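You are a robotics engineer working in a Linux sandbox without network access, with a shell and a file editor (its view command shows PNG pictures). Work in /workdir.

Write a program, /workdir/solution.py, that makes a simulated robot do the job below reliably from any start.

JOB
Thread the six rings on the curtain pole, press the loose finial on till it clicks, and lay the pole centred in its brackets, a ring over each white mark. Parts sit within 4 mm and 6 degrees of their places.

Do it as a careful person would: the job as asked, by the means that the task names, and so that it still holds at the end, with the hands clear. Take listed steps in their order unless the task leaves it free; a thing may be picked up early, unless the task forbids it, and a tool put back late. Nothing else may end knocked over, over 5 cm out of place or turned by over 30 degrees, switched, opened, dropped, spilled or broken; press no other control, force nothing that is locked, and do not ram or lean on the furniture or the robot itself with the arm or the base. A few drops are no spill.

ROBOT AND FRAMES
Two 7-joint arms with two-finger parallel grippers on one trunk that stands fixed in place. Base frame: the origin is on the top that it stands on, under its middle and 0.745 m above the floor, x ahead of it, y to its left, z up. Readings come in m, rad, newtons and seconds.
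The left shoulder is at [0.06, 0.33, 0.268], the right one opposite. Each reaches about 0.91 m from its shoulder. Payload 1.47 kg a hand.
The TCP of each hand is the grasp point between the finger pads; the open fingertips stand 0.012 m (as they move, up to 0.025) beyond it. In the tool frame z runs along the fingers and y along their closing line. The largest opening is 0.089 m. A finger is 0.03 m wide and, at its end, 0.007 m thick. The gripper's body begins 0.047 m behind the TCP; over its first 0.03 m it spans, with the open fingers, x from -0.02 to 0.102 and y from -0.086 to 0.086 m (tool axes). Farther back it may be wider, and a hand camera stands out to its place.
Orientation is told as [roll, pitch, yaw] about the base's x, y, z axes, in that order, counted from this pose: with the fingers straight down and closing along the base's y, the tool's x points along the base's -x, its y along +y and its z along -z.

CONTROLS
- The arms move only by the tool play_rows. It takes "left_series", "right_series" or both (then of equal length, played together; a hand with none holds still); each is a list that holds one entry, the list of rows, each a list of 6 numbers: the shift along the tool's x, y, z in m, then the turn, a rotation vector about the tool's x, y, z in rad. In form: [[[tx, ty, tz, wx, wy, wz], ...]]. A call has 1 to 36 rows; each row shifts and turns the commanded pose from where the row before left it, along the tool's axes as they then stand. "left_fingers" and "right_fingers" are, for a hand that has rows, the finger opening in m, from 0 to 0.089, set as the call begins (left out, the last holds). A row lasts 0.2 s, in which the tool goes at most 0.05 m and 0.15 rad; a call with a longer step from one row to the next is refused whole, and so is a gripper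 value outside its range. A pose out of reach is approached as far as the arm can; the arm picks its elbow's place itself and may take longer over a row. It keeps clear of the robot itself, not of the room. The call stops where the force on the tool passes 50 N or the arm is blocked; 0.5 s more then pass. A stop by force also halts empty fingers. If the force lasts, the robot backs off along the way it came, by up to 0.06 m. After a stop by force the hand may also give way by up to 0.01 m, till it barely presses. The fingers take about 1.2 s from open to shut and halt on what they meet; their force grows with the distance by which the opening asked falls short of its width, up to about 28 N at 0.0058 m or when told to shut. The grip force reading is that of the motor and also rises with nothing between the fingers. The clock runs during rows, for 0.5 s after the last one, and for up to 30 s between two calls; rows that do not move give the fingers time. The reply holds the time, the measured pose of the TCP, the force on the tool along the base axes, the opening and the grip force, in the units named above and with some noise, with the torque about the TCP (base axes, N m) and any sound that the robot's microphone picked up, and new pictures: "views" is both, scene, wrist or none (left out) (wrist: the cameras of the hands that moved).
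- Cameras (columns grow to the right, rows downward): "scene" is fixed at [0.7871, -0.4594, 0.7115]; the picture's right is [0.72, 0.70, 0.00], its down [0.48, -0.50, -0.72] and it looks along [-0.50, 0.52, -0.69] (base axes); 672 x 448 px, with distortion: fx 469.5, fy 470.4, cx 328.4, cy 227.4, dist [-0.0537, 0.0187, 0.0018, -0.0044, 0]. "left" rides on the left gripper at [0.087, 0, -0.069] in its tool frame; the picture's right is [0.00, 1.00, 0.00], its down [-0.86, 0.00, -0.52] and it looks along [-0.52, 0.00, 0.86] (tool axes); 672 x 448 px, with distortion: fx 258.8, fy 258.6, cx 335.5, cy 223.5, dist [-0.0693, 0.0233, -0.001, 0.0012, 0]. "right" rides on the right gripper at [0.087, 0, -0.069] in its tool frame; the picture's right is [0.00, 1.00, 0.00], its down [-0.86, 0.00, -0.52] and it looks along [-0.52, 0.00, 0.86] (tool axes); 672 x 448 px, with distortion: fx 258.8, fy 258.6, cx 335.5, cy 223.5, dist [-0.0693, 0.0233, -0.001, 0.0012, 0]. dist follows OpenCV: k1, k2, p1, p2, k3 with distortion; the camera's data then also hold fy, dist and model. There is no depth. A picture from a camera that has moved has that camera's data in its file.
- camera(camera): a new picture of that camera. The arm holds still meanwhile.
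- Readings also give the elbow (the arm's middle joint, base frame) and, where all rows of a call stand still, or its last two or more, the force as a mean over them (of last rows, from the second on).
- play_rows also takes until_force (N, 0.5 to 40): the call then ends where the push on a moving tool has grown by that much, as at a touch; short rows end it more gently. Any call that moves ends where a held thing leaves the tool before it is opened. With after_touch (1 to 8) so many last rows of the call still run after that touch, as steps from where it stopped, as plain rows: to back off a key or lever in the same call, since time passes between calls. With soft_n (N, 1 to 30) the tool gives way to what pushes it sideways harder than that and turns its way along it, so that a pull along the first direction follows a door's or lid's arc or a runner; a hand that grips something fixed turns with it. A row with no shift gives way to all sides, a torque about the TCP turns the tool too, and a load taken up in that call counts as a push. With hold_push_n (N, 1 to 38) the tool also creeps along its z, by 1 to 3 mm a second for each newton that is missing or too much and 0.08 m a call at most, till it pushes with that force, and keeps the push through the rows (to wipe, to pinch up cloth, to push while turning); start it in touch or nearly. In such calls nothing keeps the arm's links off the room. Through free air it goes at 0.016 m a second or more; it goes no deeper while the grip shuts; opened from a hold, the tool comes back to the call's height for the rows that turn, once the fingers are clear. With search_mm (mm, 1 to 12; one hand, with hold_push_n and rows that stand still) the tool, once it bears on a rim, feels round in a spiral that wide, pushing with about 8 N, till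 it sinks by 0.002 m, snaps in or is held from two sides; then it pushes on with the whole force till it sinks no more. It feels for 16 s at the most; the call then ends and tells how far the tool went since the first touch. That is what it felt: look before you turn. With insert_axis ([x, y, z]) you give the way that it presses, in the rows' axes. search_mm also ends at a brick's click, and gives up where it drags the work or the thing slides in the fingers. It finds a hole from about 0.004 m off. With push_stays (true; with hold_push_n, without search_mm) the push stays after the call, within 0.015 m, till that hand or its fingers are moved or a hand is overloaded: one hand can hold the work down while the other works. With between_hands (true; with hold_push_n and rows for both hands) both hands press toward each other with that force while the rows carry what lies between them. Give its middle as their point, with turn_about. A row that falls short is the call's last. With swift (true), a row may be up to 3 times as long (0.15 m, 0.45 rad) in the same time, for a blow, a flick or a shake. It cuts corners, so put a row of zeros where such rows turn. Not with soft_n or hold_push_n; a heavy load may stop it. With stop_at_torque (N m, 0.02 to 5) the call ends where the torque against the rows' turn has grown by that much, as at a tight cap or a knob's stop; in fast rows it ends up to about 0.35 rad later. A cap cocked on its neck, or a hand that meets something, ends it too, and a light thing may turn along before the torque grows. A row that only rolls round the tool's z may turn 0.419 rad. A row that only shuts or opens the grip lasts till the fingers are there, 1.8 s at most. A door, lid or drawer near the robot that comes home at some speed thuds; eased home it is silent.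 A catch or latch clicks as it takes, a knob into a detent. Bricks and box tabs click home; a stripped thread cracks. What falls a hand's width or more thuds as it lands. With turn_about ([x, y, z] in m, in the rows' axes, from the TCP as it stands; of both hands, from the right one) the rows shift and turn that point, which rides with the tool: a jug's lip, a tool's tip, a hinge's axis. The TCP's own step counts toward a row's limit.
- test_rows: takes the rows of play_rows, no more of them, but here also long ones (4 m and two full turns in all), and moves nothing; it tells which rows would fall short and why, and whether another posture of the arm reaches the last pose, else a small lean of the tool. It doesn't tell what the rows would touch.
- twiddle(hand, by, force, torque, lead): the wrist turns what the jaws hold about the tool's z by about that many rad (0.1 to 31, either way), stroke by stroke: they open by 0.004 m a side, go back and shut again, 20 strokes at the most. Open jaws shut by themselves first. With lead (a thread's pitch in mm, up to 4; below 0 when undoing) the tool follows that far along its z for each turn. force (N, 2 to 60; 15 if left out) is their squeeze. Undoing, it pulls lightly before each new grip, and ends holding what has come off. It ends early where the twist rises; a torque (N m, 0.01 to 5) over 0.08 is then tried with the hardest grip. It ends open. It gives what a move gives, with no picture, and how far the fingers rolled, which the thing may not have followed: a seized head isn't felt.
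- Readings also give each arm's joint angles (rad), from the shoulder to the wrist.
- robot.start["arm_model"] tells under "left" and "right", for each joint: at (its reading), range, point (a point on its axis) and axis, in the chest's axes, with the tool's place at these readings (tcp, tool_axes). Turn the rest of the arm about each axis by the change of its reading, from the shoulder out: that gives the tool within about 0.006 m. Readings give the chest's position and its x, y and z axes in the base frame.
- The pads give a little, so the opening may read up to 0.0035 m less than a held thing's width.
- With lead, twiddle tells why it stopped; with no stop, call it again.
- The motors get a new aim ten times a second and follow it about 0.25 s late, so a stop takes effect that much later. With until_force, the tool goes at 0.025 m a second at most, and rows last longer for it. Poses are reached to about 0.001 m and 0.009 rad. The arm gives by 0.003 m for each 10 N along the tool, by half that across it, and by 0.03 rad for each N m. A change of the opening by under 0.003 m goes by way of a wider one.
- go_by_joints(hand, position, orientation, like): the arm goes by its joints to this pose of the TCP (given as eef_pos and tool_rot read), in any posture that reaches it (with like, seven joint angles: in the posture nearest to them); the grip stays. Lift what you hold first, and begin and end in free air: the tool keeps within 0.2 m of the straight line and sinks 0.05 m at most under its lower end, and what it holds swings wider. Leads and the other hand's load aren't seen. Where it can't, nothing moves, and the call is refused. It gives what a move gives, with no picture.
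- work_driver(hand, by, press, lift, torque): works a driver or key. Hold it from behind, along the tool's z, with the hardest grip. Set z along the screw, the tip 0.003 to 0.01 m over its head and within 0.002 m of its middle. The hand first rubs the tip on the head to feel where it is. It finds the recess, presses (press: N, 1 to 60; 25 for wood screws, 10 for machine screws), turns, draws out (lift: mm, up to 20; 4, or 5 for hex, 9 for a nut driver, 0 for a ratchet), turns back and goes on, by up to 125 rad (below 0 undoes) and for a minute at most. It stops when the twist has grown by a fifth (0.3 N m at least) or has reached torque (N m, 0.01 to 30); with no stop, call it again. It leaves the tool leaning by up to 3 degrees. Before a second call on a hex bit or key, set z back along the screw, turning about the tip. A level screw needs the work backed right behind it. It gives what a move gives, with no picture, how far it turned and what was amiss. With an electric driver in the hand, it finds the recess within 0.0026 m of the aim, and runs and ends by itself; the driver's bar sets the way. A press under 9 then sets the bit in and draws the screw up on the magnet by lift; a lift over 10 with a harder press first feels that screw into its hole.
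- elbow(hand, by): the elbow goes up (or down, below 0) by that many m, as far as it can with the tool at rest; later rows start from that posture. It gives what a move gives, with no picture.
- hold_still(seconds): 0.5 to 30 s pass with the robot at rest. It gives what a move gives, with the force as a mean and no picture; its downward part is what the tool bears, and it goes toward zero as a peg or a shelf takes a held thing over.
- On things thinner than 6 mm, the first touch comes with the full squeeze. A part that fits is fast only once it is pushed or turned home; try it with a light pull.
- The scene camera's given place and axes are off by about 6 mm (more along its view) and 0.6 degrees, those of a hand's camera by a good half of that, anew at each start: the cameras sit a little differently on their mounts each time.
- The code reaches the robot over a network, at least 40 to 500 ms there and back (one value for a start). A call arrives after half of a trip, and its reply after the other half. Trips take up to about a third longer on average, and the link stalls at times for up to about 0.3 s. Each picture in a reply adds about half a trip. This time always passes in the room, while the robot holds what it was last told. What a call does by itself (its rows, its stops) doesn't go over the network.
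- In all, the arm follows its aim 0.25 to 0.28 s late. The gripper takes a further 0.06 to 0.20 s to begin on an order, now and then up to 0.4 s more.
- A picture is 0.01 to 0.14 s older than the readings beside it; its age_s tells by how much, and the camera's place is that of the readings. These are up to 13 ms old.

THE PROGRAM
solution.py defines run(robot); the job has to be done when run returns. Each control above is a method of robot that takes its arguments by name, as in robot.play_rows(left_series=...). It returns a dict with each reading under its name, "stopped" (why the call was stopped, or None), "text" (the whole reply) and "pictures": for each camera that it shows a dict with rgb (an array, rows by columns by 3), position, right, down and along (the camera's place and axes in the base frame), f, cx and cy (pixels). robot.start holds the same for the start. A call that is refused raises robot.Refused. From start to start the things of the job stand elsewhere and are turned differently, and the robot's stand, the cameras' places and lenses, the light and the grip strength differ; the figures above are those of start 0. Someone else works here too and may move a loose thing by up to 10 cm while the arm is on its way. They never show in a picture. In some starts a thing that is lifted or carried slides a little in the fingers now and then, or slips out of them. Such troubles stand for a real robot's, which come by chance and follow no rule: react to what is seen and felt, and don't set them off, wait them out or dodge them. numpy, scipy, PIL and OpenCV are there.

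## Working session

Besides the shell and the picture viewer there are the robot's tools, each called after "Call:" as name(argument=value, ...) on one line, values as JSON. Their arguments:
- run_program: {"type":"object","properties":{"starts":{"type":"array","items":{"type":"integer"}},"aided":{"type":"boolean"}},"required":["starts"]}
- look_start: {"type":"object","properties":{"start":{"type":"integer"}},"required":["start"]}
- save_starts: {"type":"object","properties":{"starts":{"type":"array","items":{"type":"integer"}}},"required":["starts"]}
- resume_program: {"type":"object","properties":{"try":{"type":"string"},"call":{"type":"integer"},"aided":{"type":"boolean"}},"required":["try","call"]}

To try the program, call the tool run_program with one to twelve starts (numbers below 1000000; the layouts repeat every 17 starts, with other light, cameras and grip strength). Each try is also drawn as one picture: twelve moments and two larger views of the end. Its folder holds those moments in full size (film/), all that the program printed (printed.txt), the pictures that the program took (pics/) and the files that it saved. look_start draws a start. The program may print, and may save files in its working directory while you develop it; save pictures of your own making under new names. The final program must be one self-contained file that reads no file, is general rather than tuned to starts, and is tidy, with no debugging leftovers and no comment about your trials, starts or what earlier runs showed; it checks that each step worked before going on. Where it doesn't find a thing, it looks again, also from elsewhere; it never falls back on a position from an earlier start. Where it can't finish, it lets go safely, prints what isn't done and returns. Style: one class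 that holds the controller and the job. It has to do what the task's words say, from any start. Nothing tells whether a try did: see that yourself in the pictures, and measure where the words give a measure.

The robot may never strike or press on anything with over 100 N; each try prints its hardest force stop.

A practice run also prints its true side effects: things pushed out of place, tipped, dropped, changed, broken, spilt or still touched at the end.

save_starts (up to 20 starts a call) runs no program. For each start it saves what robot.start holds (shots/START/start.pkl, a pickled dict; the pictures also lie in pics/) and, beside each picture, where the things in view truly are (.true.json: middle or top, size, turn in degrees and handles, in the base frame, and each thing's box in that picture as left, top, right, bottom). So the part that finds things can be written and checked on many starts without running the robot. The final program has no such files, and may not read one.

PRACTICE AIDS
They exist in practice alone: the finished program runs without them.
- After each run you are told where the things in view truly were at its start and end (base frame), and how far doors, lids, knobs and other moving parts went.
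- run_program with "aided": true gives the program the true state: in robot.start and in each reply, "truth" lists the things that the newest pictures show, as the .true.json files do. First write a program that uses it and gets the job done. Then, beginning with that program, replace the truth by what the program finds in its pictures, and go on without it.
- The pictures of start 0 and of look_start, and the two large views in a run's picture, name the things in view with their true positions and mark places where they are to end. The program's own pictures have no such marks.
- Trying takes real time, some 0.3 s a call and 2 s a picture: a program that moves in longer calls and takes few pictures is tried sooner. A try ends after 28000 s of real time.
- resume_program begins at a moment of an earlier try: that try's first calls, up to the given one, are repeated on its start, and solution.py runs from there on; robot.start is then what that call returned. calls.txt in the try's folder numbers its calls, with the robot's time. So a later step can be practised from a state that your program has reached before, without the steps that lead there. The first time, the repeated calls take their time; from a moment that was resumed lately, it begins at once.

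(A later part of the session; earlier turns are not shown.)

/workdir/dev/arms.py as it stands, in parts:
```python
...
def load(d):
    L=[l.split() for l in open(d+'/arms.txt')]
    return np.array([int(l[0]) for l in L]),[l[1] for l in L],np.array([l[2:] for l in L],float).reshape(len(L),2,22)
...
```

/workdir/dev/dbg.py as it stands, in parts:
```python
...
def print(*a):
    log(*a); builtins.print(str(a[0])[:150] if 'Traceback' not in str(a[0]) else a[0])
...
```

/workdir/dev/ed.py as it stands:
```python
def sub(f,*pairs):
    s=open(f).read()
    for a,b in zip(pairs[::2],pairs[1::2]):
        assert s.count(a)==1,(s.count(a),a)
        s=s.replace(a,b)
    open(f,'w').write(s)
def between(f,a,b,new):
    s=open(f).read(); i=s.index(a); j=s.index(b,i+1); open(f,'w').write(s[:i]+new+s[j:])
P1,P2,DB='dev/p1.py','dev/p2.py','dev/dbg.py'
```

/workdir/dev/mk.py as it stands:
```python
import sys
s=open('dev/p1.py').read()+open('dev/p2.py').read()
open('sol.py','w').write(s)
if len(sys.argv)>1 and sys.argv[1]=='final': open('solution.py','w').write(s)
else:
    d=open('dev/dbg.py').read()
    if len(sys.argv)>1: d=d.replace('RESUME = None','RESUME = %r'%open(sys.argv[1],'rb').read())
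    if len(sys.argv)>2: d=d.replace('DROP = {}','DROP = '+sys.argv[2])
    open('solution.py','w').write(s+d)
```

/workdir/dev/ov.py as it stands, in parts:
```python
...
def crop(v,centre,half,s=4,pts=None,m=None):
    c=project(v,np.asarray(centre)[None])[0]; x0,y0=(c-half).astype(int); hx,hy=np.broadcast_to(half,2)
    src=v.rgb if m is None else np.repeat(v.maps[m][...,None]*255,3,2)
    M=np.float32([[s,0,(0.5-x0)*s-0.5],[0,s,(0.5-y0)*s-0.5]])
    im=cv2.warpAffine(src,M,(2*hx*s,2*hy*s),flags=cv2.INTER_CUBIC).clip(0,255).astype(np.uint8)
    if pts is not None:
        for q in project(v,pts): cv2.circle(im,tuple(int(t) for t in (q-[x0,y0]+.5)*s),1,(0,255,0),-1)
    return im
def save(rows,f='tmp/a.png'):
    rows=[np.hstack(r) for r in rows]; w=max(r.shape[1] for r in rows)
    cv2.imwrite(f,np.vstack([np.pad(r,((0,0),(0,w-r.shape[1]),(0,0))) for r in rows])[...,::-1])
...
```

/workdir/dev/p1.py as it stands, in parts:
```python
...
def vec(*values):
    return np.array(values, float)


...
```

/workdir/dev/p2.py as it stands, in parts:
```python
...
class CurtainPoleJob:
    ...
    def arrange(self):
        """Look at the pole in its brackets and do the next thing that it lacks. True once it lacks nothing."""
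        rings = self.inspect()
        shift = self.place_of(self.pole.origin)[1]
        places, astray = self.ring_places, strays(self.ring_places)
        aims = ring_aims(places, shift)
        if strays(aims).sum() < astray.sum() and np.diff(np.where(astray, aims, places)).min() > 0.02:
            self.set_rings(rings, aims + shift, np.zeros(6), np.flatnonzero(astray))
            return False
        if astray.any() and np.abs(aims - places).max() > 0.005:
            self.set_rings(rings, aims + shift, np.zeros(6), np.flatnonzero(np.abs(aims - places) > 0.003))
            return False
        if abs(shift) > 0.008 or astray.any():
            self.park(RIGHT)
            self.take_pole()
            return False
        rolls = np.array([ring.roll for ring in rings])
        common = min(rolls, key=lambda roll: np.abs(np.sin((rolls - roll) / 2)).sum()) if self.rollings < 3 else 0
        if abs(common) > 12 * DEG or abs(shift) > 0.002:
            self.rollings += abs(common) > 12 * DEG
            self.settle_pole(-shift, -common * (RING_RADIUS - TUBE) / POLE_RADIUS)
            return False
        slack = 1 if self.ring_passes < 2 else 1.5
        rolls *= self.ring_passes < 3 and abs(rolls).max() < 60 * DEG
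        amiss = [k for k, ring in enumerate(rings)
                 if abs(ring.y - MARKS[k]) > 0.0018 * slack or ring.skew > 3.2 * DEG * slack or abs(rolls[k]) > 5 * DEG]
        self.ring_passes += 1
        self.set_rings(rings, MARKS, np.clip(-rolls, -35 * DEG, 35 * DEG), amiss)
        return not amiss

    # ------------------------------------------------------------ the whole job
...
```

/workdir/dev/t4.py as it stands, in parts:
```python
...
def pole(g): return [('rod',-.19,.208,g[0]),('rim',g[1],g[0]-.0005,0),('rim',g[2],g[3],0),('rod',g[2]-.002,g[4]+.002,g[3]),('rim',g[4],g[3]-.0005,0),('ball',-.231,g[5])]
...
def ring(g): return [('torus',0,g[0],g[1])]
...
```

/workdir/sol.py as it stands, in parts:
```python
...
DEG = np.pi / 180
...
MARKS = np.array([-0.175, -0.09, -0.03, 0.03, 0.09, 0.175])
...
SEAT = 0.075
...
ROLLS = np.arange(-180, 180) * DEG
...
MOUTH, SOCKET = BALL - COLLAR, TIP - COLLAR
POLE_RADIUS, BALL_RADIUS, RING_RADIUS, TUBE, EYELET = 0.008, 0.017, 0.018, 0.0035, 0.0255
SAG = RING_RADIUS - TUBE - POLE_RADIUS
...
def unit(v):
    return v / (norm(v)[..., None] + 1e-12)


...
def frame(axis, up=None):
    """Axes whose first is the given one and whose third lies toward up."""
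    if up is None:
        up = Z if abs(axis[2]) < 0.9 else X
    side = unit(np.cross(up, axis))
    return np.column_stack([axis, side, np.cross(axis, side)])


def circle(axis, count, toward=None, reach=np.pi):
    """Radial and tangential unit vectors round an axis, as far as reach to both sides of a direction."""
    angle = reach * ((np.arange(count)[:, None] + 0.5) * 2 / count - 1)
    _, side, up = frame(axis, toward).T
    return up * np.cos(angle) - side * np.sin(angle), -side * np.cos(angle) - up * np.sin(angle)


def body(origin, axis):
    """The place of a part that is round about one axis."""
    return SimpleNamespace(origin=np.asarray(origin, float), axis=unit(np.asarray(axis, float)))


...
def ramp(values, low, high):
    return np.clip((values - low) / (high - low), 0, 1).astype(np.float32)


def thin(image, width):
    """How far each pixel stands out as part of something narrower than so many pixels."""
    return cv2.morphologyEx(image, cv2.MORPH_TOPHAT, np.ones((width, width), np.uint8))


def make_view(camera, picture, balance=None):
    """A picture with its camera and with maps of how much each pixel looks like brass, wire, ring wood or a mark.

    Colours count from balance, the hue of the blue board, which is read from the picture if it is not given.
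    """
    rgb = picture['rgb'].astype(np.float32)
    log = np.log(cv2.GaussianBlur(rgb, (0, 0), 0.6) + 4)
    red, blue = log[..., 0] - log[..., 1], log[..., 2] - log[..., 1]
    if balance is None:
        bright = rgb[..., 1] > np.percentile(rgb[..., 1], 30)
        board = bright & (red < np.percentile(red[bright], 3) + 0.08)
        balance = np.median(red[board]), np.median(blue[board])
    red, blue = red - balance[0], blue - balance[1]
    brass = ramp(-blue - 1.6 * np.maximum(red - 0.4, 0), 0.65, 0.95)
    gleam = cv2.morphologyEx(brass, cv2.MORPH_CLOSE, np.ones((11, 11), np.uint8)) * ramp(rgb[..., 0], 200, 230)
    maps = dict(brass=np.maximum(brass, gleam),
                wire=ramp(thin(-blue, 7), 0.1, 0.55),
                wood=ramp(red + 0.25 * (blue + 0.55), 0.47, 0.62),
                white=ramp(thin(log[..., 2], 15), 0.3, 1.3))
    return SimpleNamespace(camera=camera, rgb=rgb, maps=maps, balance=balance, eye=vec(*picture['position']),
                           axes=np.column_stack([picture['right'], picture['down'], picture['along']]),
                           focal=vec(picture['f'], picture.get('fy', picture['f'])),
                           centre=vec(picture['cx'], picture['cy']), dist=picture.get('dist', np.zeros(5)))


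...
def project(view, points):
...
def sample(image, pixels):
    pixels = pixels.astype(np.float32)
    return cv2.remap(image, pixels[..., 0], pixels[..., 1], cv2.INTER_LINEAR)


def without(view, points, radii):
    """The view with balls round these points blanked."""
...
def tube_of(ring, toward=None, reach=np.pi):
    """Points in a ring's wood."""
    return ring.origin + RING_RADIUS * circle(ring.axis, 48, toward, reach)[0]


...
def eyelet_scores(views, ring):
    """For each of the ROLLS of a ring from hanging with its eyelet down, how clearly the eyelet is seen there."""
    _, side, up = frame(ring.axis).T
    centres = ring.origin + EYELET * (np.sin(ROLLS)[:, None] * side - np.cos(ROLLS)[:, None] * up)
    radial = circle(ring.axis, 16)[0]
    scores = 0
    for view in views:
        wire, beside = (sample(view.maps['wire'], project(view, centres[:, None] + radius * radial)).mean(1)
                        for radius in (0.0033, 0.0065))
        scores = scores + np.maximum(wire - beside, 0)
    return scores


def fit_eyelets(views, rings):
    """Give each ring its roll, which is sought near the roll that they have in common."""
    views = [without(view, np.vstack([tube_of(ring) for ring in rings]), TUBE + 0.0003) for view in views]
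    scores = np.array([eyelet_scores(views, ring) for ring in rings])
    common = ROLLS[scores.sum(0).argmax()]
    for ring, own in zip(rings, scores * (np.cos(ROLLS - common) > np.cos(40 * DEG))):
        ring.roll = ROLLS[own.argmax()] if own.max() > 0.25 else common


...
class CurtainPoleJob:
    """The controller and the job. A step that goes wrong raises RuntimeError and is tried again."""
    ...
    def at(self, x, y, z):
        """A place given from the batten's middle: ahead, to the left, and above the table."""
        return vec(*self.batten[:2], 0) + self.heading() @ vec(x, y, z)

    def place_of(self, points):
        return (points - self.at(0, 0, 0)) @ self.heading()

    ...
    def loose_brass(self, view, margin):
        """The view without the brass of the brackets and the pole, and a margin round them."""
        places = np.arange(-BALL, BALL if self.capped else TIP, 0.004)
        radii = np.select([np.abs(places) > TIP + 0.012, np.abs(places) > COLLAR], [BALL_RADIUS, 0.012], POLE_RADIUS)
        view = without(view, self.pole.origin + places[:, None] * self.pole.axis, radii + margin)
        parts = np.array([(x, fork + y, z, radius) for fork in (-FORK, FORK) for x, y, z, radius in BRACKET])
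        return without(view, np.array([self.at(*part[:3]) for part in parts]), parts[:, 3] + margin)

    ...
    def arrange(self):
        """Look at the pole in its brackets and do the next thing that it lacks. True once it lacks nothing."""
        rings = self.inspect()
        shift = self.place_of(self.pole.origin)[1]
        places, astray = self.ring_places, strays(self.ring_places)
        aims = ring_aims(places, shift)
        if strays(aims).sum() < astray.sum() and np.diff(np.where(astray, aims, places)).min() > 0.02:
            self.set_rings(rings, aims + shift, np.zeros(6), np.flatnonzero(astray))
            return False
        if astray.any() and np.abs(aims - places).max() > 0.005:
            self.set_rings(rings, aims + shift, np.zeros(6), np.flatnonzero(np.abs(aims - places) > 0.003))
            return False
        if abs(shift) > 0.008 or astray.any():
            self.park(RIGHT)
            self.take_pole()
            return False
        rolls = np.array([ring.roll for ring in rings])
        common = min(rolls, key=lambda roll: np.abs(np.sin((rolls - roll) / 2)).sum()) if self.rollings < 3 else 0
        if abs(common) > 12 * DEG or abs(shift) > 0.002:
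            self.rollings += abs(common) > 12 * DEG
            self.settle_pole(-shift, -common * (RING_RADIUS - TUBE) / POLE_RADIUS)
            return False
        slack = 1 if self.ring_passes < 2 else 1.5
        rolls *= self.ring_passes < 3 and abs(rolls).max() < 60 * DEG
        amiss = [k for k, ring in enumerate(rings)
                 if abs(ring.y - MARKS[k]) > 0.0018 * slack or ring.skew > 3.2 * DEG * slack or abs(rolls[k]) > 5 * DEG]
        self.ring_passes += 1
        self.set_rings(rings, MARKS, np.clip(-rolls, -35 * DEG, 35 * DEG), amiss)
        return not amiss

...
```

```bash
cd /workdir && cat > dev/t53.py <<'E'
import sys; sys.path.insert(0,'dev')
from ov import *
D=pickle.load(open('tmp/eyelets.pkl','rb'))
def maps(v):
    log=np.log(cv2.GaussianBlur(v.rgb,(0,0),0.6)+4); blue=log[...,2]-log[...,1]
    a=ramp(thin(-blue,7),.1,.55)
    return dict(a=a,b=np.maximum(a,ramp(thin(-log[...,2],7),.2,1.0)),c=ramp(thin(-blue-.5*log[...,2],7),.15,.8),d=ramp(thin(-blue-log[...,2],7),.2,1.0),e=ramp(thin(-blue-.5*log[...,2],9),.15,.8))
def sc(views,ring,m,E,r1,r2):
    _, side, up = frame(ring.axis).T
    centres = ring.origin + E * (np.sin(ROLLS)[:, None] * side - np.cos(ROLLS)[:, None] * up)
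    radial = circle(ring.axis, 16)[0]; out=[]
    for view in views:
        wire, beside = (sample(view.maps[m], project(view, centres[:, None] + radius * radial)).mean(1) for radius in (r1,r2))
        out.append(np.maximum(wire - beside, 0))
    return np.array(out)
from multiprocessing import Pool
P=[(m,.0255,.0033,.0065) for m in 'abcde']+[('c',E,r,.0065) for E in (.0245,.025,.026) for r in (.0028,.0033,.0038)]
def one(d):
    job=CurtainPoleJob(SimpleNamespace(start={})); vars(job).update(d['st'])
    V=[view(f,d['st']) for f in d['fs']]
    for v in V: v.maps=maps(v)
    W=[job.loose_brass(v,.001) for v in V]
    W=[without(v,np.vstack([tube_of(r) for r in d['rings']]),TUBE+.0003) for v in W]
    return np.array([[sc(W,r,*p) for r in d['rings']] for p in P],np.float32)
if __name__=='__main__':
    with Pool(2) as p: S=np.array(p.map(one,D))
    np.save('tmp/S.npy',S); T=np.array([d['tilt'] for d in D])
    for i,p in enumerate(P):
      for ids in ([0,1,2,3,4,5,6],[3,4,5]):
        s=S[:,i][:,:,ids].sum(2); est=s.argmax(-1)-180; e=np.abs(est)-T; low=T<90
        print(p,len(ids),'low: >4 %d >10 %d of %d'%((abs(e[low])>4).sum(),(abs(e[low])>10).sum(),low.sum()),'high >10: %d'%(abs(e[~low])>10).sum(),'bias0 %.1f sd %.1f'%(np.median(est[T==0]),1.48*np.median(abs(est[T==0]-np.median(est[T==0])))),'score p2/50',(np.percentile(s.max(-1)[low],[2,50])*100).round())
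E
time python3 dev/t53.py
```

```text
('a', 0.0255, 0.0033, 0.0065) 7 low: >4 17 >10 13 of 276 high >10: 0 bias0 2.0 sd 1.5 score p2/50 [ 20. 112.]
('a', 0.0255, 0.0033, 0.0065) 3 low: >4 19 >10 12 of 276 high >10: 0 bias0 2.0 sd 1.5 score p2/50 [16. 86.]
('b', 0.0255, 0.0033, 0.0065) 7 low: >4 15 >10 9 of 276 high >10: 0 bias0 2.0 sd 1.5 score p2/50 [ 35. 130.]
('b', 0.0255, 0.0033, 0.0065) 3 low: >4 17 >10 9 of 276 high >10: 3 bias0 2.0 sd 1.5 score p2/50 [ 29. 109.]
('c', 0.0255, 0.0033, 0.0065) 7 low: >4 19 >10 9 of 276 high >10: 0 bias0 2.0 sd 1.5 score p2/50 [ 36. 135.]
('c', 0.0255, 0.0033, 0.0065) 3 low: >4 20 >10 10 of 276 high >10: 2 bias0 2.0 sd 1.5 score p2/50 [ 30. 115.]
('d', 0.0255, 0.0033, 0.0065) 7 low: >4 17 >10 9 of 276 high >10: 0 bias0 2.0 sd 1.5 score p2/50 [ 42. 149.]
('d', 0.0255, 0.0033, 0.0065) 3 low: >4 18 >10 8 of 276 high >10: 3 bias0 2.0 sd 1.5 score p2/50 [ 34. 128.]
('e', 0.0255, 0.0033, 0.0065) 7 low: >4 21 >10 11 of 276 high >10: 0 bias0 2.0 sd 1.5 score p2/50 [ 37. 144.]
('e', 0.0255, 0.0033, 0.0065) 3 low: >4 21 >10 12 of 276 high >10: 1 bias0 2.0 sd 1.5 score p2/50 [ 34. 121.]
('c', 0.0245, 0.0028, 0.0065) 7 low: >4 36 >10 15 of 276 high >10: 0 bias0 2.0 sd 1.5 score p2/50 [ 28. 103.]
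('c', 0.0245, 0.0028, 0.0065) 3 low: >4 38 >10 15 of 276 high >10: 2 bias0 1.5 sd 2.2 score p2/50 [22. 82.]
('c', 0.0245, 0.0033, 0.0065) 7 low: >4 40 >10 12 of 276 high >10: 0 bias0 2.0 sd 1.5 score p2/50 [ 25. 101.]
('c', 0.0245, 0.0033, 0.0065) 3 low: >4 45 >10 14 of 276 high >10: 0 bias0 2.0 sd 1.5 score p2/50 [20. 83.]
('c', 0.0245, 0.0038, 0.0065) 7 low: >4 43 >10 11 of 276 high >10: 0 bias0 2.0 sd 1.5 score p2/50 [24. 91.]
('c', 0.0245, 0.0038, 0.0065) 3 low: >4 40 >10 12 of 276 high >10: 2 bias0 2.0 sd 1.5 score p2/50 [21. 77.]
('c', 0.025, 0.0028, 0.0065) 7 low: >4 21 >10 10 of 276 high >10: 0 bias0 1.0 sd 1.5 score p2/50 [ 32. 132.]
('c', 0.025, 0.0028, 0.0065) 3 low: >4 24 >10 10 of 276 high >10: 0 bias0 1.0 sd 1.5 score p2/50 [ 27. 109.]
('c', 0.025, 0.0033, 0.0065) 7 low: >4 27 >10 10 of 276 high >10: 0 bias0 2.0 sd 1.5 score p2/50 [ 31. 124.]
('c', 0.025, 0.0033, 0.0065) 3 low: >4 28 >10 10 of 276 high >10: 1 bias0 2.0 sd 1.5 score p2/50 [ 25. 105.]
('c', 0.025, 0.0038, 0.0065) 7 low: >4 52 >10 11 of 276 high >10: 1 bias0 3.0 sd 1.5 score p2/50 [29. 97.]
('c', 0.025, 0.0038, 0.0065) 3 low: >4 44 >10 12 of 276 high >10: 3 bias0 3.0 sd 1.5 score p2/50 [22. 83.]
('c', 0.026, 0.0028, 0.0065) 7 low: >4 12 >10 9 of 276 high >10: 1 bias0 1.0 sd 1.5 score p2/50 [ 38. 166.]
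('c', 0.026, 0.0028, 0.0065) 3 low: >4 11 >10 9 of 276 high >10: 2 bias0 1.5 sd 0.7 score p2/50 [ 35. 137.]
('c', 0.026, 0.0033, 0.0065) 7 low: >4 15 >10 9 of 276 high >10: 1 bias0 2.0 sd 1.5 score p2/50 [ 36. 141.]
('c', 0.026, 0.0033, 0.0065) 3 low: >4 18 >10 10 of 276 high >10: 2 bias0 2.0 sd 1.5 score p2/50 [ 32. 115.]
('c', 0.026, 0.0038, 0.0065) 7 low: >4 44 >10 11 of 276 high >10: 2 bias0 3.0 sd 1.5 score p2/50 [27. 98.]
('c', 0.026, 0.0038, 0.0065) 3 low: >4 43 >10 11 of 276 high >10: 5 bias0 3.0 sd 1.5 score p2/50 [25. 81.]
real	0m27.576s
user	0m52.146s
sys	0m1.479s
```

```bash
cd /workdir && cat > dev/t54.py <<'E'
import sys; sys.path.insert(0,'dev')
from t53 import *
S=np.load('tmp/S.npy'); T=np.array([d['tilt'] for d in D]); i=11
s=S[:,i].sum(2); est=s.argmax(-1)-180; e=np.abs(est)-T
rows=[]
for a,k in zip(*np.nonzero((abs(e)>4))):
    d=D[a]; near=np.abs(np.abs(np.arange(-180,180))-T[a,k])<4
    print(d['run'],d['n'],k,'true',T[a,k],'est',est[a,k],(S[a,i,k,:,est[a,k]+180]*100).astype(int),'at true',(s[a,k]*near).argmax()-180,(S[a,i,k,:,(s[a,k]*near).argmax()]*100).astype(int))
    if T[a,k]<90 and len(rows)<6 and abs(e[a,k])>6 and (not rows or last!=d['run']):
        last=d['run']
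        job=CurtainPoleJob(SimpleNamespace(start={})); vars(job).update(d['st'])
        V=[view(f,d['st']) for f in d['fs']]
        for v in V: v.maps=maps(v)
        W=[job.loose_brass(v,.001) for v in V]
        W=[without(v,np.vstack([tube_of(r) for r in d['rings']]),TUBE+.0003) for v in W]
        ids=(5,4,0) if k<3 else (3,4,2)
        rows.append([np.clip(crop(W[j],d['rings'][k].origin-.018*Z,np.array([36,32]),3,m=m)*(1.5 if m is None else 1),0,255).astype(np.uint8) for j in ids for m in (None,'c')])
save(rows)
E
python3 dev/t54.py
```

```text
050_start111 326 0 true 166 est 158 [51 25  0  0 30 62  0] at true 163 [37 32  0  0 34 44  0]
050_start111 438 4 true 0 est 128 [ 0  0  0 16 17  0  0] at true 1 [ 0  0  0 13 15  0  0]
050_start111 577 0 true 6 est -1 [ 0 33  0  0 70 46  0] at true -3 [ 0 33  0  0 64 25  0]
050_start111 891 0 true 56 est -51 [20 37  0  0  0 63 46] at true -53 [15 31  0  0  0 61 43]
050_start116 237 5 true 152 est 147 [ 0 43 57 70  0  0  4] at true 149 [ 0 41 35 50  0  0  4]
050_start116 381 4 true 0 est 152 [ 0  0  0  3 29  0  0] at true 1 [0 0 0 4 5 0 0]
050_start116 417 4 true 3 est 165 [ 0 12  0 14 30  0  0] at true -3 [ 0  0  0 11  0  0  0]
050_start118 291 5 true 159 est 152 [ 0 38 40 25  0  0  3] at true 156 [ 0 34 12 33  0  0  2]
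050_start118 323 5 true 159 est 154 [ 0 55 41 40  0  0  5] at true 156 [ 0 44 27 37  0  0  5]
050_start118 432 4 true 0 est 150 [ 0  0  0 10 26  0 23] at true 2 [ 0  0  0 10 11  0  0]
050_start118 467 4 true 2 est 147 [ 0  0  0  9 25  0 34] at true 1 [0 0 0 4 3 0 0]
050_start119 374 4 true 0 est 159 [ 0 14  0 11 17  0  0] at true 3 [ 0  0  0  2 10  0  0]
050_start121 241 0 true 150 est 137 [55  5  0  0  2 23 11] at true 149 [ 9 31  0  0 24 23 10]
050_start121 351 4 true 0 est 153 [ 0  0  0 10  0  0 22] at true 0 [ 0  0  0  0 10  0  0]
050_start121 656 2 true 30 est -25 [17 13 32 15 37 53  0] at true -28 [10 12 22 40 32 48  0]
050_start124 327 5 true 150 est 145 [ 0 57 33  4  3  0 19] at true 147 [ 0 52 20  0  2  0 22]
050_start124 386 4 true 1 est 154 [ 0  0  0 16  0  0 12] at true 0 [0 0 0 3 7 0 0]
050_start51 243 5 true 152 est 147 [ 0 62 36 73  0  0  8] at true 149 [ 0 48 19 72  0  0  6]
050_start51 357 4 true 0 est 161 [ 0 16  0  5  0  0  0] at true 2 [ 0  0  0  2 14  0  0]
```

View /workdir/tmp/a.png

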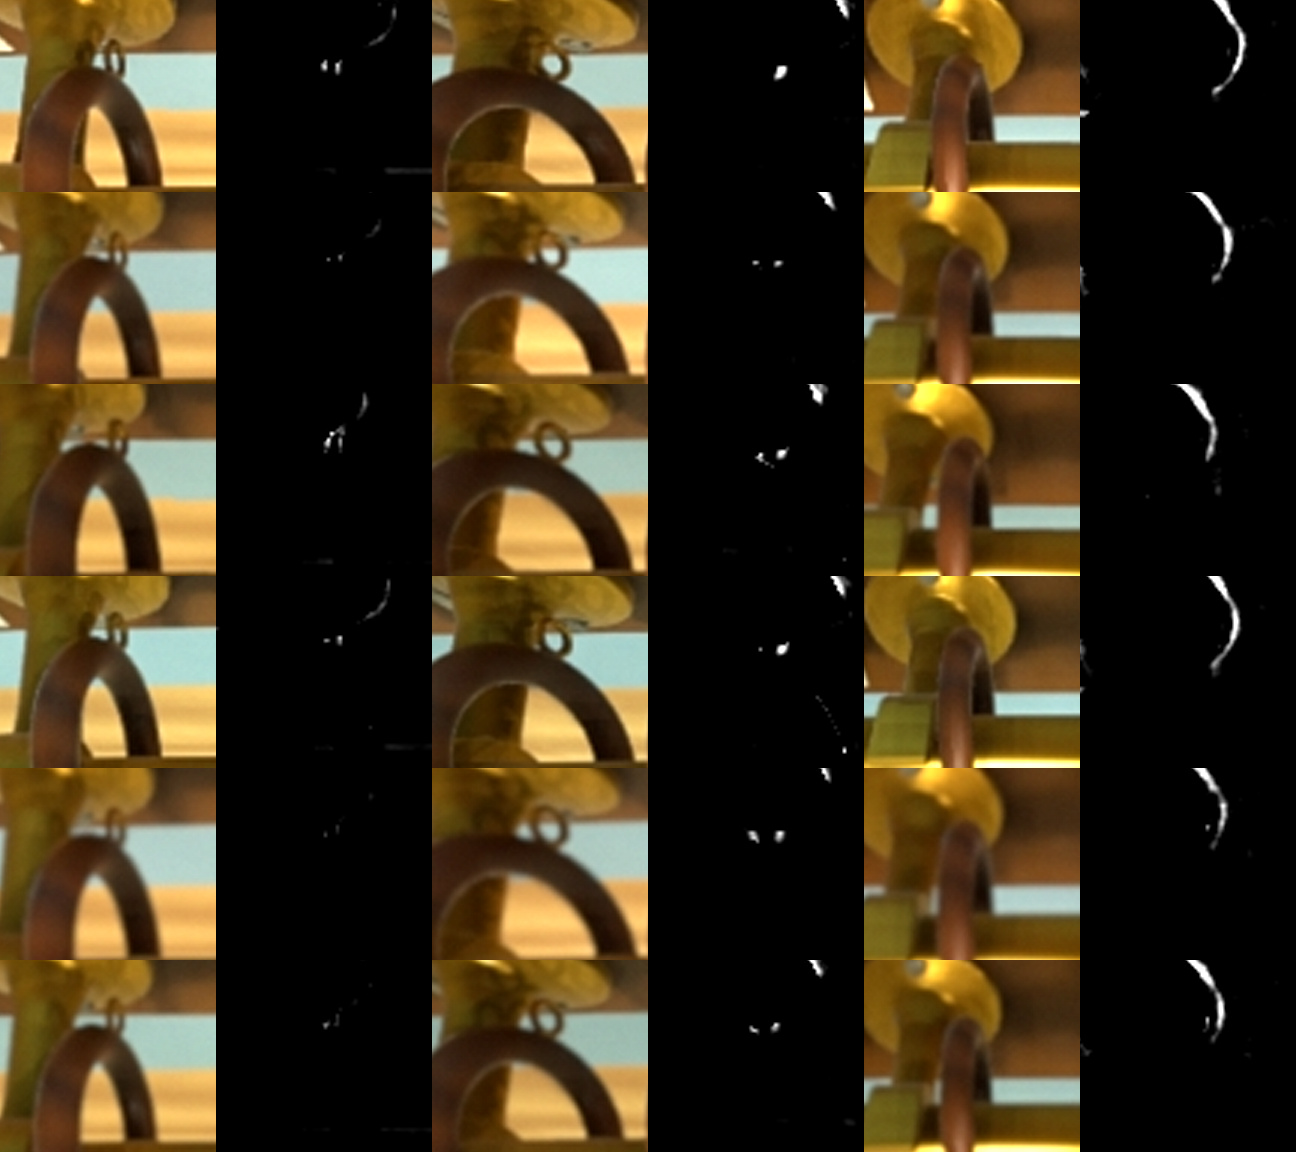

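```bash
cd /workdir && python3 - <<'E'
import sys; sys.path.insert(0,'dev')
from ed import *
sub(P1,"0.018, 0.0035, 0.0255","0.018, 0.0035, 0.026",
"wire=ramp(thin(-blue, 7), 0.1, 0.55)","wire=ramp(thin(-blue - 0.5 * log[..., 2], 7), 0.15, 0.8)",
"(0.0033, 0.0065)","(0.0028, 0.0065)",
"np.cos(40 * DEG)","np.cos(70 * DEG)")
E
python3 dev/mk.py; cat > dev/t55.py <<'E'
import sys; sys.path.insert(0,'dev')
from ov import *
from multiprocessing import Pool
D=pickle.load(open('tmp/eyelets.pkl','rb'))
def one(d):
    job=CurtainPoleJob(SimpleNamespace(start={})); vars(job).update(d['st'])
    V=[view(f,d['st']) for f in d['fs']]
    fit_eyelets([job.loose_brass(v,.001) for v in V],d['rings'])
    return [(np.degrees(r.roll),np.degrees(np.arcsin(r.axis[2])),(r.origin-job.pole.origin)[0]*1e3,(r.origin-job.pole.origin)[2]*1e3) for r in d['rings']]
if __name__=='__main__':
    with Pool(2) as p: R=np.array(p.map(one,D))
    T=np.array([d['tilt'] for d in D]); est=R[...,0]
    for a,k in zip(*np.nonzero((T<90)&((abs(abs(est)-T)>3.5)|((T>5)&(T<12))))): print(D[a]['run'],D[a]['n'],k,'true',T[a,k],R[a,k])
    for k in range(6): m=T[:,k]==0; print(k,est[m,k].mean().round(1),est[m,k].std().round(1),R[m,k,1].mean().round(1),R[m,k,1].std().round(1))
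E
python3 dev/t55.py
```

```text
050_start111 438 0 true 0 [ 4.  -1.4  1.4 -6.5]
050_start111 438 3 true 8 [-7.   0.4 -0.7 -6.7]
050_start111 475 3 true 8 [-6.   0.  -0.9 -7.1]
050_start111 577 0 true 6 [-1.  -1.8  0.1 -6.5]
050_start111 577 5 true 14 [-10.    2.   -0.4  -6.8]
050_start111 637 0 true 7 [-4.  -1.2 -0.3 -6.6]
050_start111 637 5 true 7 [-6.   0.5 -1.7 -7.1]
050_start111 668 0 true 7 [-3.  -2.6 -0.2 -6.4]
050_start111 689 0 true 7 [-3.  -1.9 -0.1 -6.6]
050_start111 891 0 true 56 [-51.   -1.3   1.7  -6.4]
050_start111 891 5 true 6 [ 6.   0.2  0.2 -7.6]
050_start116 381 1 true 6 [ 7.  -0.1  2.2 -6.9]
050_start116 630 2 true 6 [ 6.   0.3  1.5 -6.9]
050_start116 728 0 true 0 [ 4.  -2.5  0.1 -6.4]
050_start116 728 4 true 6 [-4.   0.  -0.  -6.8]
050_start118 432 0 true 7 [11.  -2.2  1.4 -6.4]
050_start118 467 0 true 6 [ 9.  -2.1  1.5 -6.5]
050_start118 590 5 true 0 [ 4.   2.7  1.6 -6.6]
050_start118 789 4 true 24 [-20.    0.7   2.   -6.5]
050_start119 374 0 true 6 [ 9.  -1.2  2.2 -6.9]
050_start119 374 5 true 8 [-4.   1.5 -1.5 -6.6]
050_start119 498 0 true 0 [ 4.  -0.8  2.3 -6.8]
050_start119 598 0 true 0 [ 4.  -1.3  1.9 -6.6]
050_start119 700 5 true 10 [13.   2.5  0.5 -6.6]
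050_start121 557 2 true 10 [-9.   0.2  0.1 -6.9]
050_start121 656 2 true 30 [-25.    0.3   2.1  -6.8]
050_start121 656 5 true 26 [-22.    0.8   2.1  -7. ]
050_start124 593 0 true 0 [ 4.  -2.9 -0.6 -6.8]
050_start124 593 3 true 6 [-5.  -0.4 -0.1 -6.7]
050_start124 694 4 true 11 [12.   0.3  2.6 -7. ]
050_start51 357 2 true 6 [ 7.   0.1  1.9 -6.8]
050_start51 357 4 true 0 [ 5.   0.6  1.  -6.3]
050_start51 459 0 true 0 [ 4.  -1.6  1.1 -7. ]
050_start51 459 5 true 8 [-5.   1.  -0.9 -6.5]
050_start51 503 4 true 7 [-4.   1.2 -1.1 -6.5]
050_start51 503 5 true 8 [-5.   0.5 -0.9 -6.7]
050_start51 525 4 true 7 [-5.   1.1 -1.4 -6.6]
050_start51 525 5 true 8 [-7.  -0.1 -0.9 -6.5]
050_start51 625 4 true 30 [-26.    1.1   1.2  -6.5]
050_start71 347 0 true 6 [ 8.  -2.5  1.4 -6.6]
050_start71 471 5 true 0 [ 4.   2.1  1.2 -6.6]
050_start71 571 0 true 10 [13.  -2.6  0.9 -6.8]
050_start71 571 5 true 5 [-1.   1.8 -0.7 -6.3]
050_start71 671 1 true 8 [ 9.  -0.8  1.8 -6.8]
050_start71 671 4 true 19 [-15.    1.    1.1  -6.5]
0 2.8 1.1 -1.3 0.9
1 1.3 0.7 -0.4 0.3
2 0.5 0.5 0.1 0.3
3 0.8 0.5 -0.0 0.4
4 1.8 1.0 0.6 0.6
5 2.2 1.2 0.9 1.0
```

```bash
cd /workdir && cat > dev/t56.py <<'E'
import sys; sys.path.insert(0,'dev')
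from ov import *
from multiprocessing import Pool
D=[d for d in pickle.load(open('tmp/eyelets.pkl','rb')) if max(d['tilt'])<90]
def one(d):
    job=CurtainPoleJob(SimpleNamespace(start={})); vars(job).update(d['st'])
    V=[job.loose_brass(view(f,d['st']),.001) for f in d['fs']]
    V=[without(v, np.vstack([tube_of(ring) for ring in d['rings']]), TUBE + 0.0003) for v in V]
    out=[]
    for mode in range(6):
        row=[]
        for r in d['rings']:
            o,a=r.origin,r.axis
            if mode&1: a=a*(1,1,0)
            if mode//2==1: o=job.pole.origin+r.place*job.pole.axis-SAG*Z
            if mode//2==2: o=job.at(0,job.place_of(r.origin)[1],SEAT-SAG)
            s=eyelet_scores(V,body(o,a))*(abs(ROLLS)<1.2); row.append((np.degrees(ROLLS[s.argmax()]),s.max()))
        out.append(row)
    return out
if __name__=='__main__':
    with Pool(2) as p: R=np.array(p.map(one,D))
    T=np.array([d['tilt'] for d in D])
    for mode in range(6):
        est=R[:,mode,:,0]; ok=R[:,mode,:,1]>.25
        print(mode,'score',np.median(R[:,mode,:,1]).round(2),'bias',np.array([est[T[:,k]==0,k].mean() for k in range(6)]),'sd',np.array([est[T[:,k]==0,k].std() for k in range(6)]),'|e|>3',((abs(abs(est)-T)>3)&ok&(T<20)).sum())
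        print('   true>=6 :',np.sort(abs(est[(T>=6)&(T<12)&ok])).astype(int),' true<=1 top:',np.sort(abs(est[(T<=1)&ok]))[-12:].astype(int))
E
python3 dev/t56.py
```

```text
0 score 1.66 bias [ 2.8  1.3  0.5  0.8 -0.2  2.2] sd [ 1.1  0.7  0.5  0.5 11.7  1.2] |e|>3 40
   true>=6 : [ 1  3  3  4  4  4  4  5  5  5  5  6  6  6  6  7  7  7  7  8  9  9  9  9 11 12 13 13]  true<=1 top: [3 3 4 4 4 4 4 4 4 4 4 4]
1 score 1.73 bias [ 1.6  0.9  0.5  0.9 -3.6  1.5] sd [ 0.7  0.4  0.6  0.6 17.   0.7] |e|>3 2
   true>=6 : [ 3  4  5  5  5  5  5  6  6  6  6  6  6  6  6  6  7  7  7  7  7  8  9  9  9 11 11 12]  true<=1 top: [2 2 2 2 2 2 2 2 3 3 3 3]
2 score 1.62 bias [ 1.1 -0.9 -1.4 -1.3 -3.   1.2] sd [ 1.7  1.9  1.6  1.8 18.7  2.2] |e|>3 65
   true>=6 : [ 1  2  2  2  2  2  2  3  3  3  3  4  4  4  5  5  5  5  5  6  6  6  6  8  8 10 10 11]  true<=1 top: [5 5 5 5 5 5 5 5 5 5 5 6]
3 score 1.7 bias [-0.2 -1.2 -1.3 -1.5 -3.6  0.4] sd [ 1.7  1.8  1.5  1.7 18.5  1.9] |e|>3 45
   true>=6 : [ 2  2  3  3  3  3  3  4  4  4  4  4  4  4  4  5  5  5  5  5  5  5  6  6  8  8  8 10]  true<=1 top: [4 4 4 4 4 4 4 4 5 5 5 5]
4 score 1.65 bias [ 0.9 -0.6 -1.4 -1.7 -3.   1. ] sd [ 1.9  2.3  2.   1.8 18.6  2.4] |e|>3 65
   true>=6 : [ 1  1  1  1  1  1  1  2  2  3  3  3  4  4  4  5  5  5  5  5  6  6  6  7  8 10 10 11]  true<=1 top: [5 5 5 5 5 5 5 5 6 6 6 6]
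5 score 1.72 bias [-0.3 -1.  -1.4 -1.7 -4.   0.3] sd [ 1.9  2.3  1.9  1.7 18.2  2.3] |e|>3 69
   true>=6 : [ 1  1  2  2  2  2  2  2  3  3  3  4  4  4  4  4  4  4  4  5  5  5  6  6  8  8  8 11]  true<=1 top: [4 4 4 4 5 5 5 5 5 5 5 5]
```

```bash
cd /workdir && python3 - <<'E'
import sys; sys.path.insert(0,'dev')
from ed import *
sub(P1,"""    _, side, up = frame(ring.axis).T
    centres = ring.origin + EYELET * (np.sin(ROLLS)[:, None] * side - np.cos(ROLLS)[:, None] * up)
    radial = circle(ring.axis, 16)[0]
""","""    axis, side, up = frame(unit(ring.axis * (1, 1, 0))).T
    centres = ring.origin + EYELET * (np.sin(ROLLS)[:, None] * side - np.cos(ROLLS)[:, None] * up)
    radial = circle(axis, 16)[0]
""")
sub(P2,"""        rolls *= self.ring_passes < 3 and abs(rolls).max() < 60 * DEG
        amiss = [k for k, ring in enumerate(rings)
                 if abs(ring.y - MARKS[k]) > 0.0018 * slack or ring.skew > 3.2 * DEG * slack or abs(rolls[k]) > 5 * DEG]
""","""        rolls *= self.ring_passes < 6
        amiss = [k for k, ring in enumerate(rings)
                 if max(abs(ring.y - MARKS[k]) / 0.0018, ring.skew / (3.2 * DEG), abs(rolls[k]) / (3.2 * DEG)) > slack]
""","slack = 1 if self.ring_passes < 2 else 1.5","slack = 1 if self.ring_passes < 3 else 1.5")
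E
for r in runs/050_*; do echo $r; grep "^    [yT]" $r/log.txt | sed 's/.*skew//;s/roll.*//;s/.*yaw//;s/tilt.*//' | paste - - | tail -n +5|head -3; done; grep -h "inspect" runs/050_*/log.txt | sed 's/.*inspect//' | awk 'NR%4==0'
```

```text
runs/050_start111
 [2.7 0.3 0.8 0.4 0.4 1. ] 	 [-90.0, -90.0, -90.0, -90.0, -90.0, -90.0] 
 [4.  1.7 0.5 0.5 1.  2.1] 	 [-89.0, -90.0, -90.0, -91.0, -89.0, -90.0] 
 [2.1 1.6 0.7 1.  0.9 1.3] 	 [-90.0, -90.0, -90.0, -91.0, -89.0, -89.0] 
runs/050_start116
 [2.2 0.7 0.6 0.6 0.8 1.4] 	 [-90.0, -90.0, -90.0, -90.0, -90.0, -90.0] 
 [1.8 0.8 0.7 1.4 2.1 1.2] 	 [-91.0, -91.0, -90.0, -91.0, -91.0, -90.0] 
 [2.4 0.9 1.  0.9 1.8 1.4] 	 [-91.0, -91.0, -90.0, -91.0, -91.0, -90.0] 
runs/050_start118
 [2.1 0.6 0.1 0.4 1.  3.1] 	 [-90.0, -89.0, -90.0, -90.0, -90.0, -90.0] 
 [2.7 1.  1.8 0.4 1.8 2.1] 	 [-90.0, -89.0, -91.0, -90.0, -90.0, -88.0] 
 [1.5 1.  1.7 0.3 1.5 2.8] 	 [-90.0, -89.0, -91.0, -90.0, -90.0, -88.0] 
runs/050_start119
 [2.5 0.8 0.9 1.  0.8 2.2] 	 [-90.0, -90.0, -89.0, -89.0, -91.0, -88.0] 
 [2.9 0.7 0.4 0.8 1.  2. ] 	 [-90.0, -90.0, -89.0, -89.0, -91.0, -88.0] 
 [3.4 1.2 1.1 1.2 1.4 0.9] 	 [-89.0, -90.0, -88.0, -89.0, -89.0, -89.0] 
runs/050_start121
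 [0.3 2.4 1.1 1.5 1.6 0.6] 	 [-91.0, -89.0, -89.0, -89.0, -89.0, -90.0] 
 [0.5 2.  1.2 1.2 1.1 0.9] 	 [-91.0, -89.0, -89.0, -89.0, -89.0, -90.0] 
 [4.6 2.5 0.5 1.2 1.6 0.8] 	 [-90.0, -89.0, -89.0, -89.0, -89.0, -90.0] 
runs/050_start124
 [1.4 0.8 0.5 0.6 1.  0.1] 	 [-91.0, -91.0, -91.0, -90.0, -90.0, -90.0] 
 [1.2 0.5 1.  0.1 1.  1.1] 	 [-91.0, -91.0, -91.0, -90.0, -90.0, -90.0] 
 [3.1 1.2 1.1 1.  1.6 1.4] 	 [-91.0, -90.0, -91.0, -90.0, -91.0, -89.0] 
runs/050_start51
 [2.6 1.1 1.  0.6 2.5 1.8] 	 [-89.0, -91.0, -90.0, -90.0, -90.0, -90.0] 
 [1.8 1.6 1.1 0.9 1.7 1.5] 	 [-90.0, -91.0, -90.0, -90.0, -90.0, -90.0] 
 [1.  0.9 0.8 0.4 1.5 0.8] 	 [-90.0, -91.0, -90.0, -90.0, -90.0, -90.0] 
runs/050_start71
 [2.1 1.5 0.9 0.  0.8 1.4] 	 [-91.0, -89.0, -91.0, -90.0, -90.0, -90.0] 
 [2.1 1.6 0.2 0.4 1.2 2.2] 	 [-91.0, -89.0, -91.0, -90.0, -90.0, -90.0] 
 [2.7 1.3 0.8 0.6 0.9 1.8] 	 [-91.0, -90.0, -90.0, -90.0, -90.0, -89.0] 
 [ 346.2 -190.2    2. ] shift 3.9 err [ 0.2 -0.3  0. ] tilt 90.0/90 yaw 90.1/180.0
 [ 346.1 -190.     1.8] shift -0.1 err [ 1.1 -0.1  0. ] tilt 90.0/90 yaw 90.1/-180.0
 [ 295.8 -140.6   -3.2] shift 32.4 err [ 1.9 -0.2  0. ] tilt 90.0/90 yaw 89.8/0.0
 [ 297.1 -140.6   -5.3] shift 0.1 err [-0.  -0.4 -0. ] tilt 90.0/90 yaw 89.7/180.0
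 [ 297.1 -140.5   -4.9] shift 0.3 err [ 0.  -0.2  0. ] tilt 90.0/90 yaw 89.7/180.0
 [395.4 -40.2  -1.7] shift -3.0 err [-0.6 -0.2  0. ] tilt 90.0/90 yaw 89.9/180.0
 [395.4 -40.2  -1.8] shift -0.1 err [-0.6 -0.3  0. ] tilt 90.0/90 yaw 89.9/180.0
 [294.9 -89.6   3.7] shift 0.4 err [-0.1 -0.1  0. ] tilt 90.0/90 yaw 90.2/0.0
 [295.1 -89.5   3.4] shift 1.3 err [ 0.2 -0.2  0. ] tilt 90.0/90 yaw 90.2/-180.0
 [ 394.8 -139.9   -0.3] shift -0.6 err [-0.2 -0.4 -0. ] tilt 90.0/90 yaw 90.0/0.0
 [ 394.8 -139.7   -1.2] shift -0.7 err [-1.3 -0.4 -0. ] tilt 90.0/90 yaw 89.9/180.0
 [ 394.9 -140.2   -3.6] shift -0.3 err [-0.2 -0.4  0. ] tilt 90.0/90 yaw 89.8/0.0
 [ 394.7 -140.2   -8.6] shift 0.2 err [-0.5  0.  -0. ] tilt 90.0/90 yaw 89.5/180.0
 [295.3 -90.3   0.8] shift 1.2 err [-0.7 -0.  -0. ] tilt 90.0/90 yaw 90.0/0.0
 [296.1 -90.2   3.2] shift 0.4 err [0.2 0.1 0. ] tilt 90.0/90 yaw 90.2/-180.0
 [ 345.8 -140.2    1.7] shift 32.6 err [-0.2 -0.6  0. ] tilt 90.0/90 yaw 90.1/0.0
 [ 346.3 -140.3    0.4] shift 0.8 err [ 0.3 -0.5  0. ] tilt 90.0/90 yaw 90.0/180.0
```

```bash
cd /workdir && python3 - <<'E'
import sys; sys.path.insert(0,'dev')
from ed import *
sub(P2,"""        amiss = [k for k, ring in enumerate(rings)
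                 if max(abs(ring.y - MARKS[k]) / 0.0018, ring.skew / (3.2 * DEG), abs(rolls[k]) / (3.2 * DEG)) > slack]
""","""        errors = np.abs([(ring.y - y, ring.yaw, ring.skew, roll) for ring, y, roll in zip(rings, MARKS, rolls)])
        amiss = np.flatnonzero((errors > slack * vec(0.0018, 3 * DEG, 4.5 * DEG, 3.2 * DEG)).any(1))
""","        return not amiss\n","        return not len(amiss)\n")
E
python3 dev/mk.py final; awk 'length>120' solution.py; python3 -m pyflakes solution.py 2>&1 | head; python3 -c "import solution"; cp solution.py tmp/solution_051.py; cp dev/p1.py tmp/p1_051.py; cp dev/p2.py tmp/p2_051.py
```

```text
python3.13: No module named pyflakes
```

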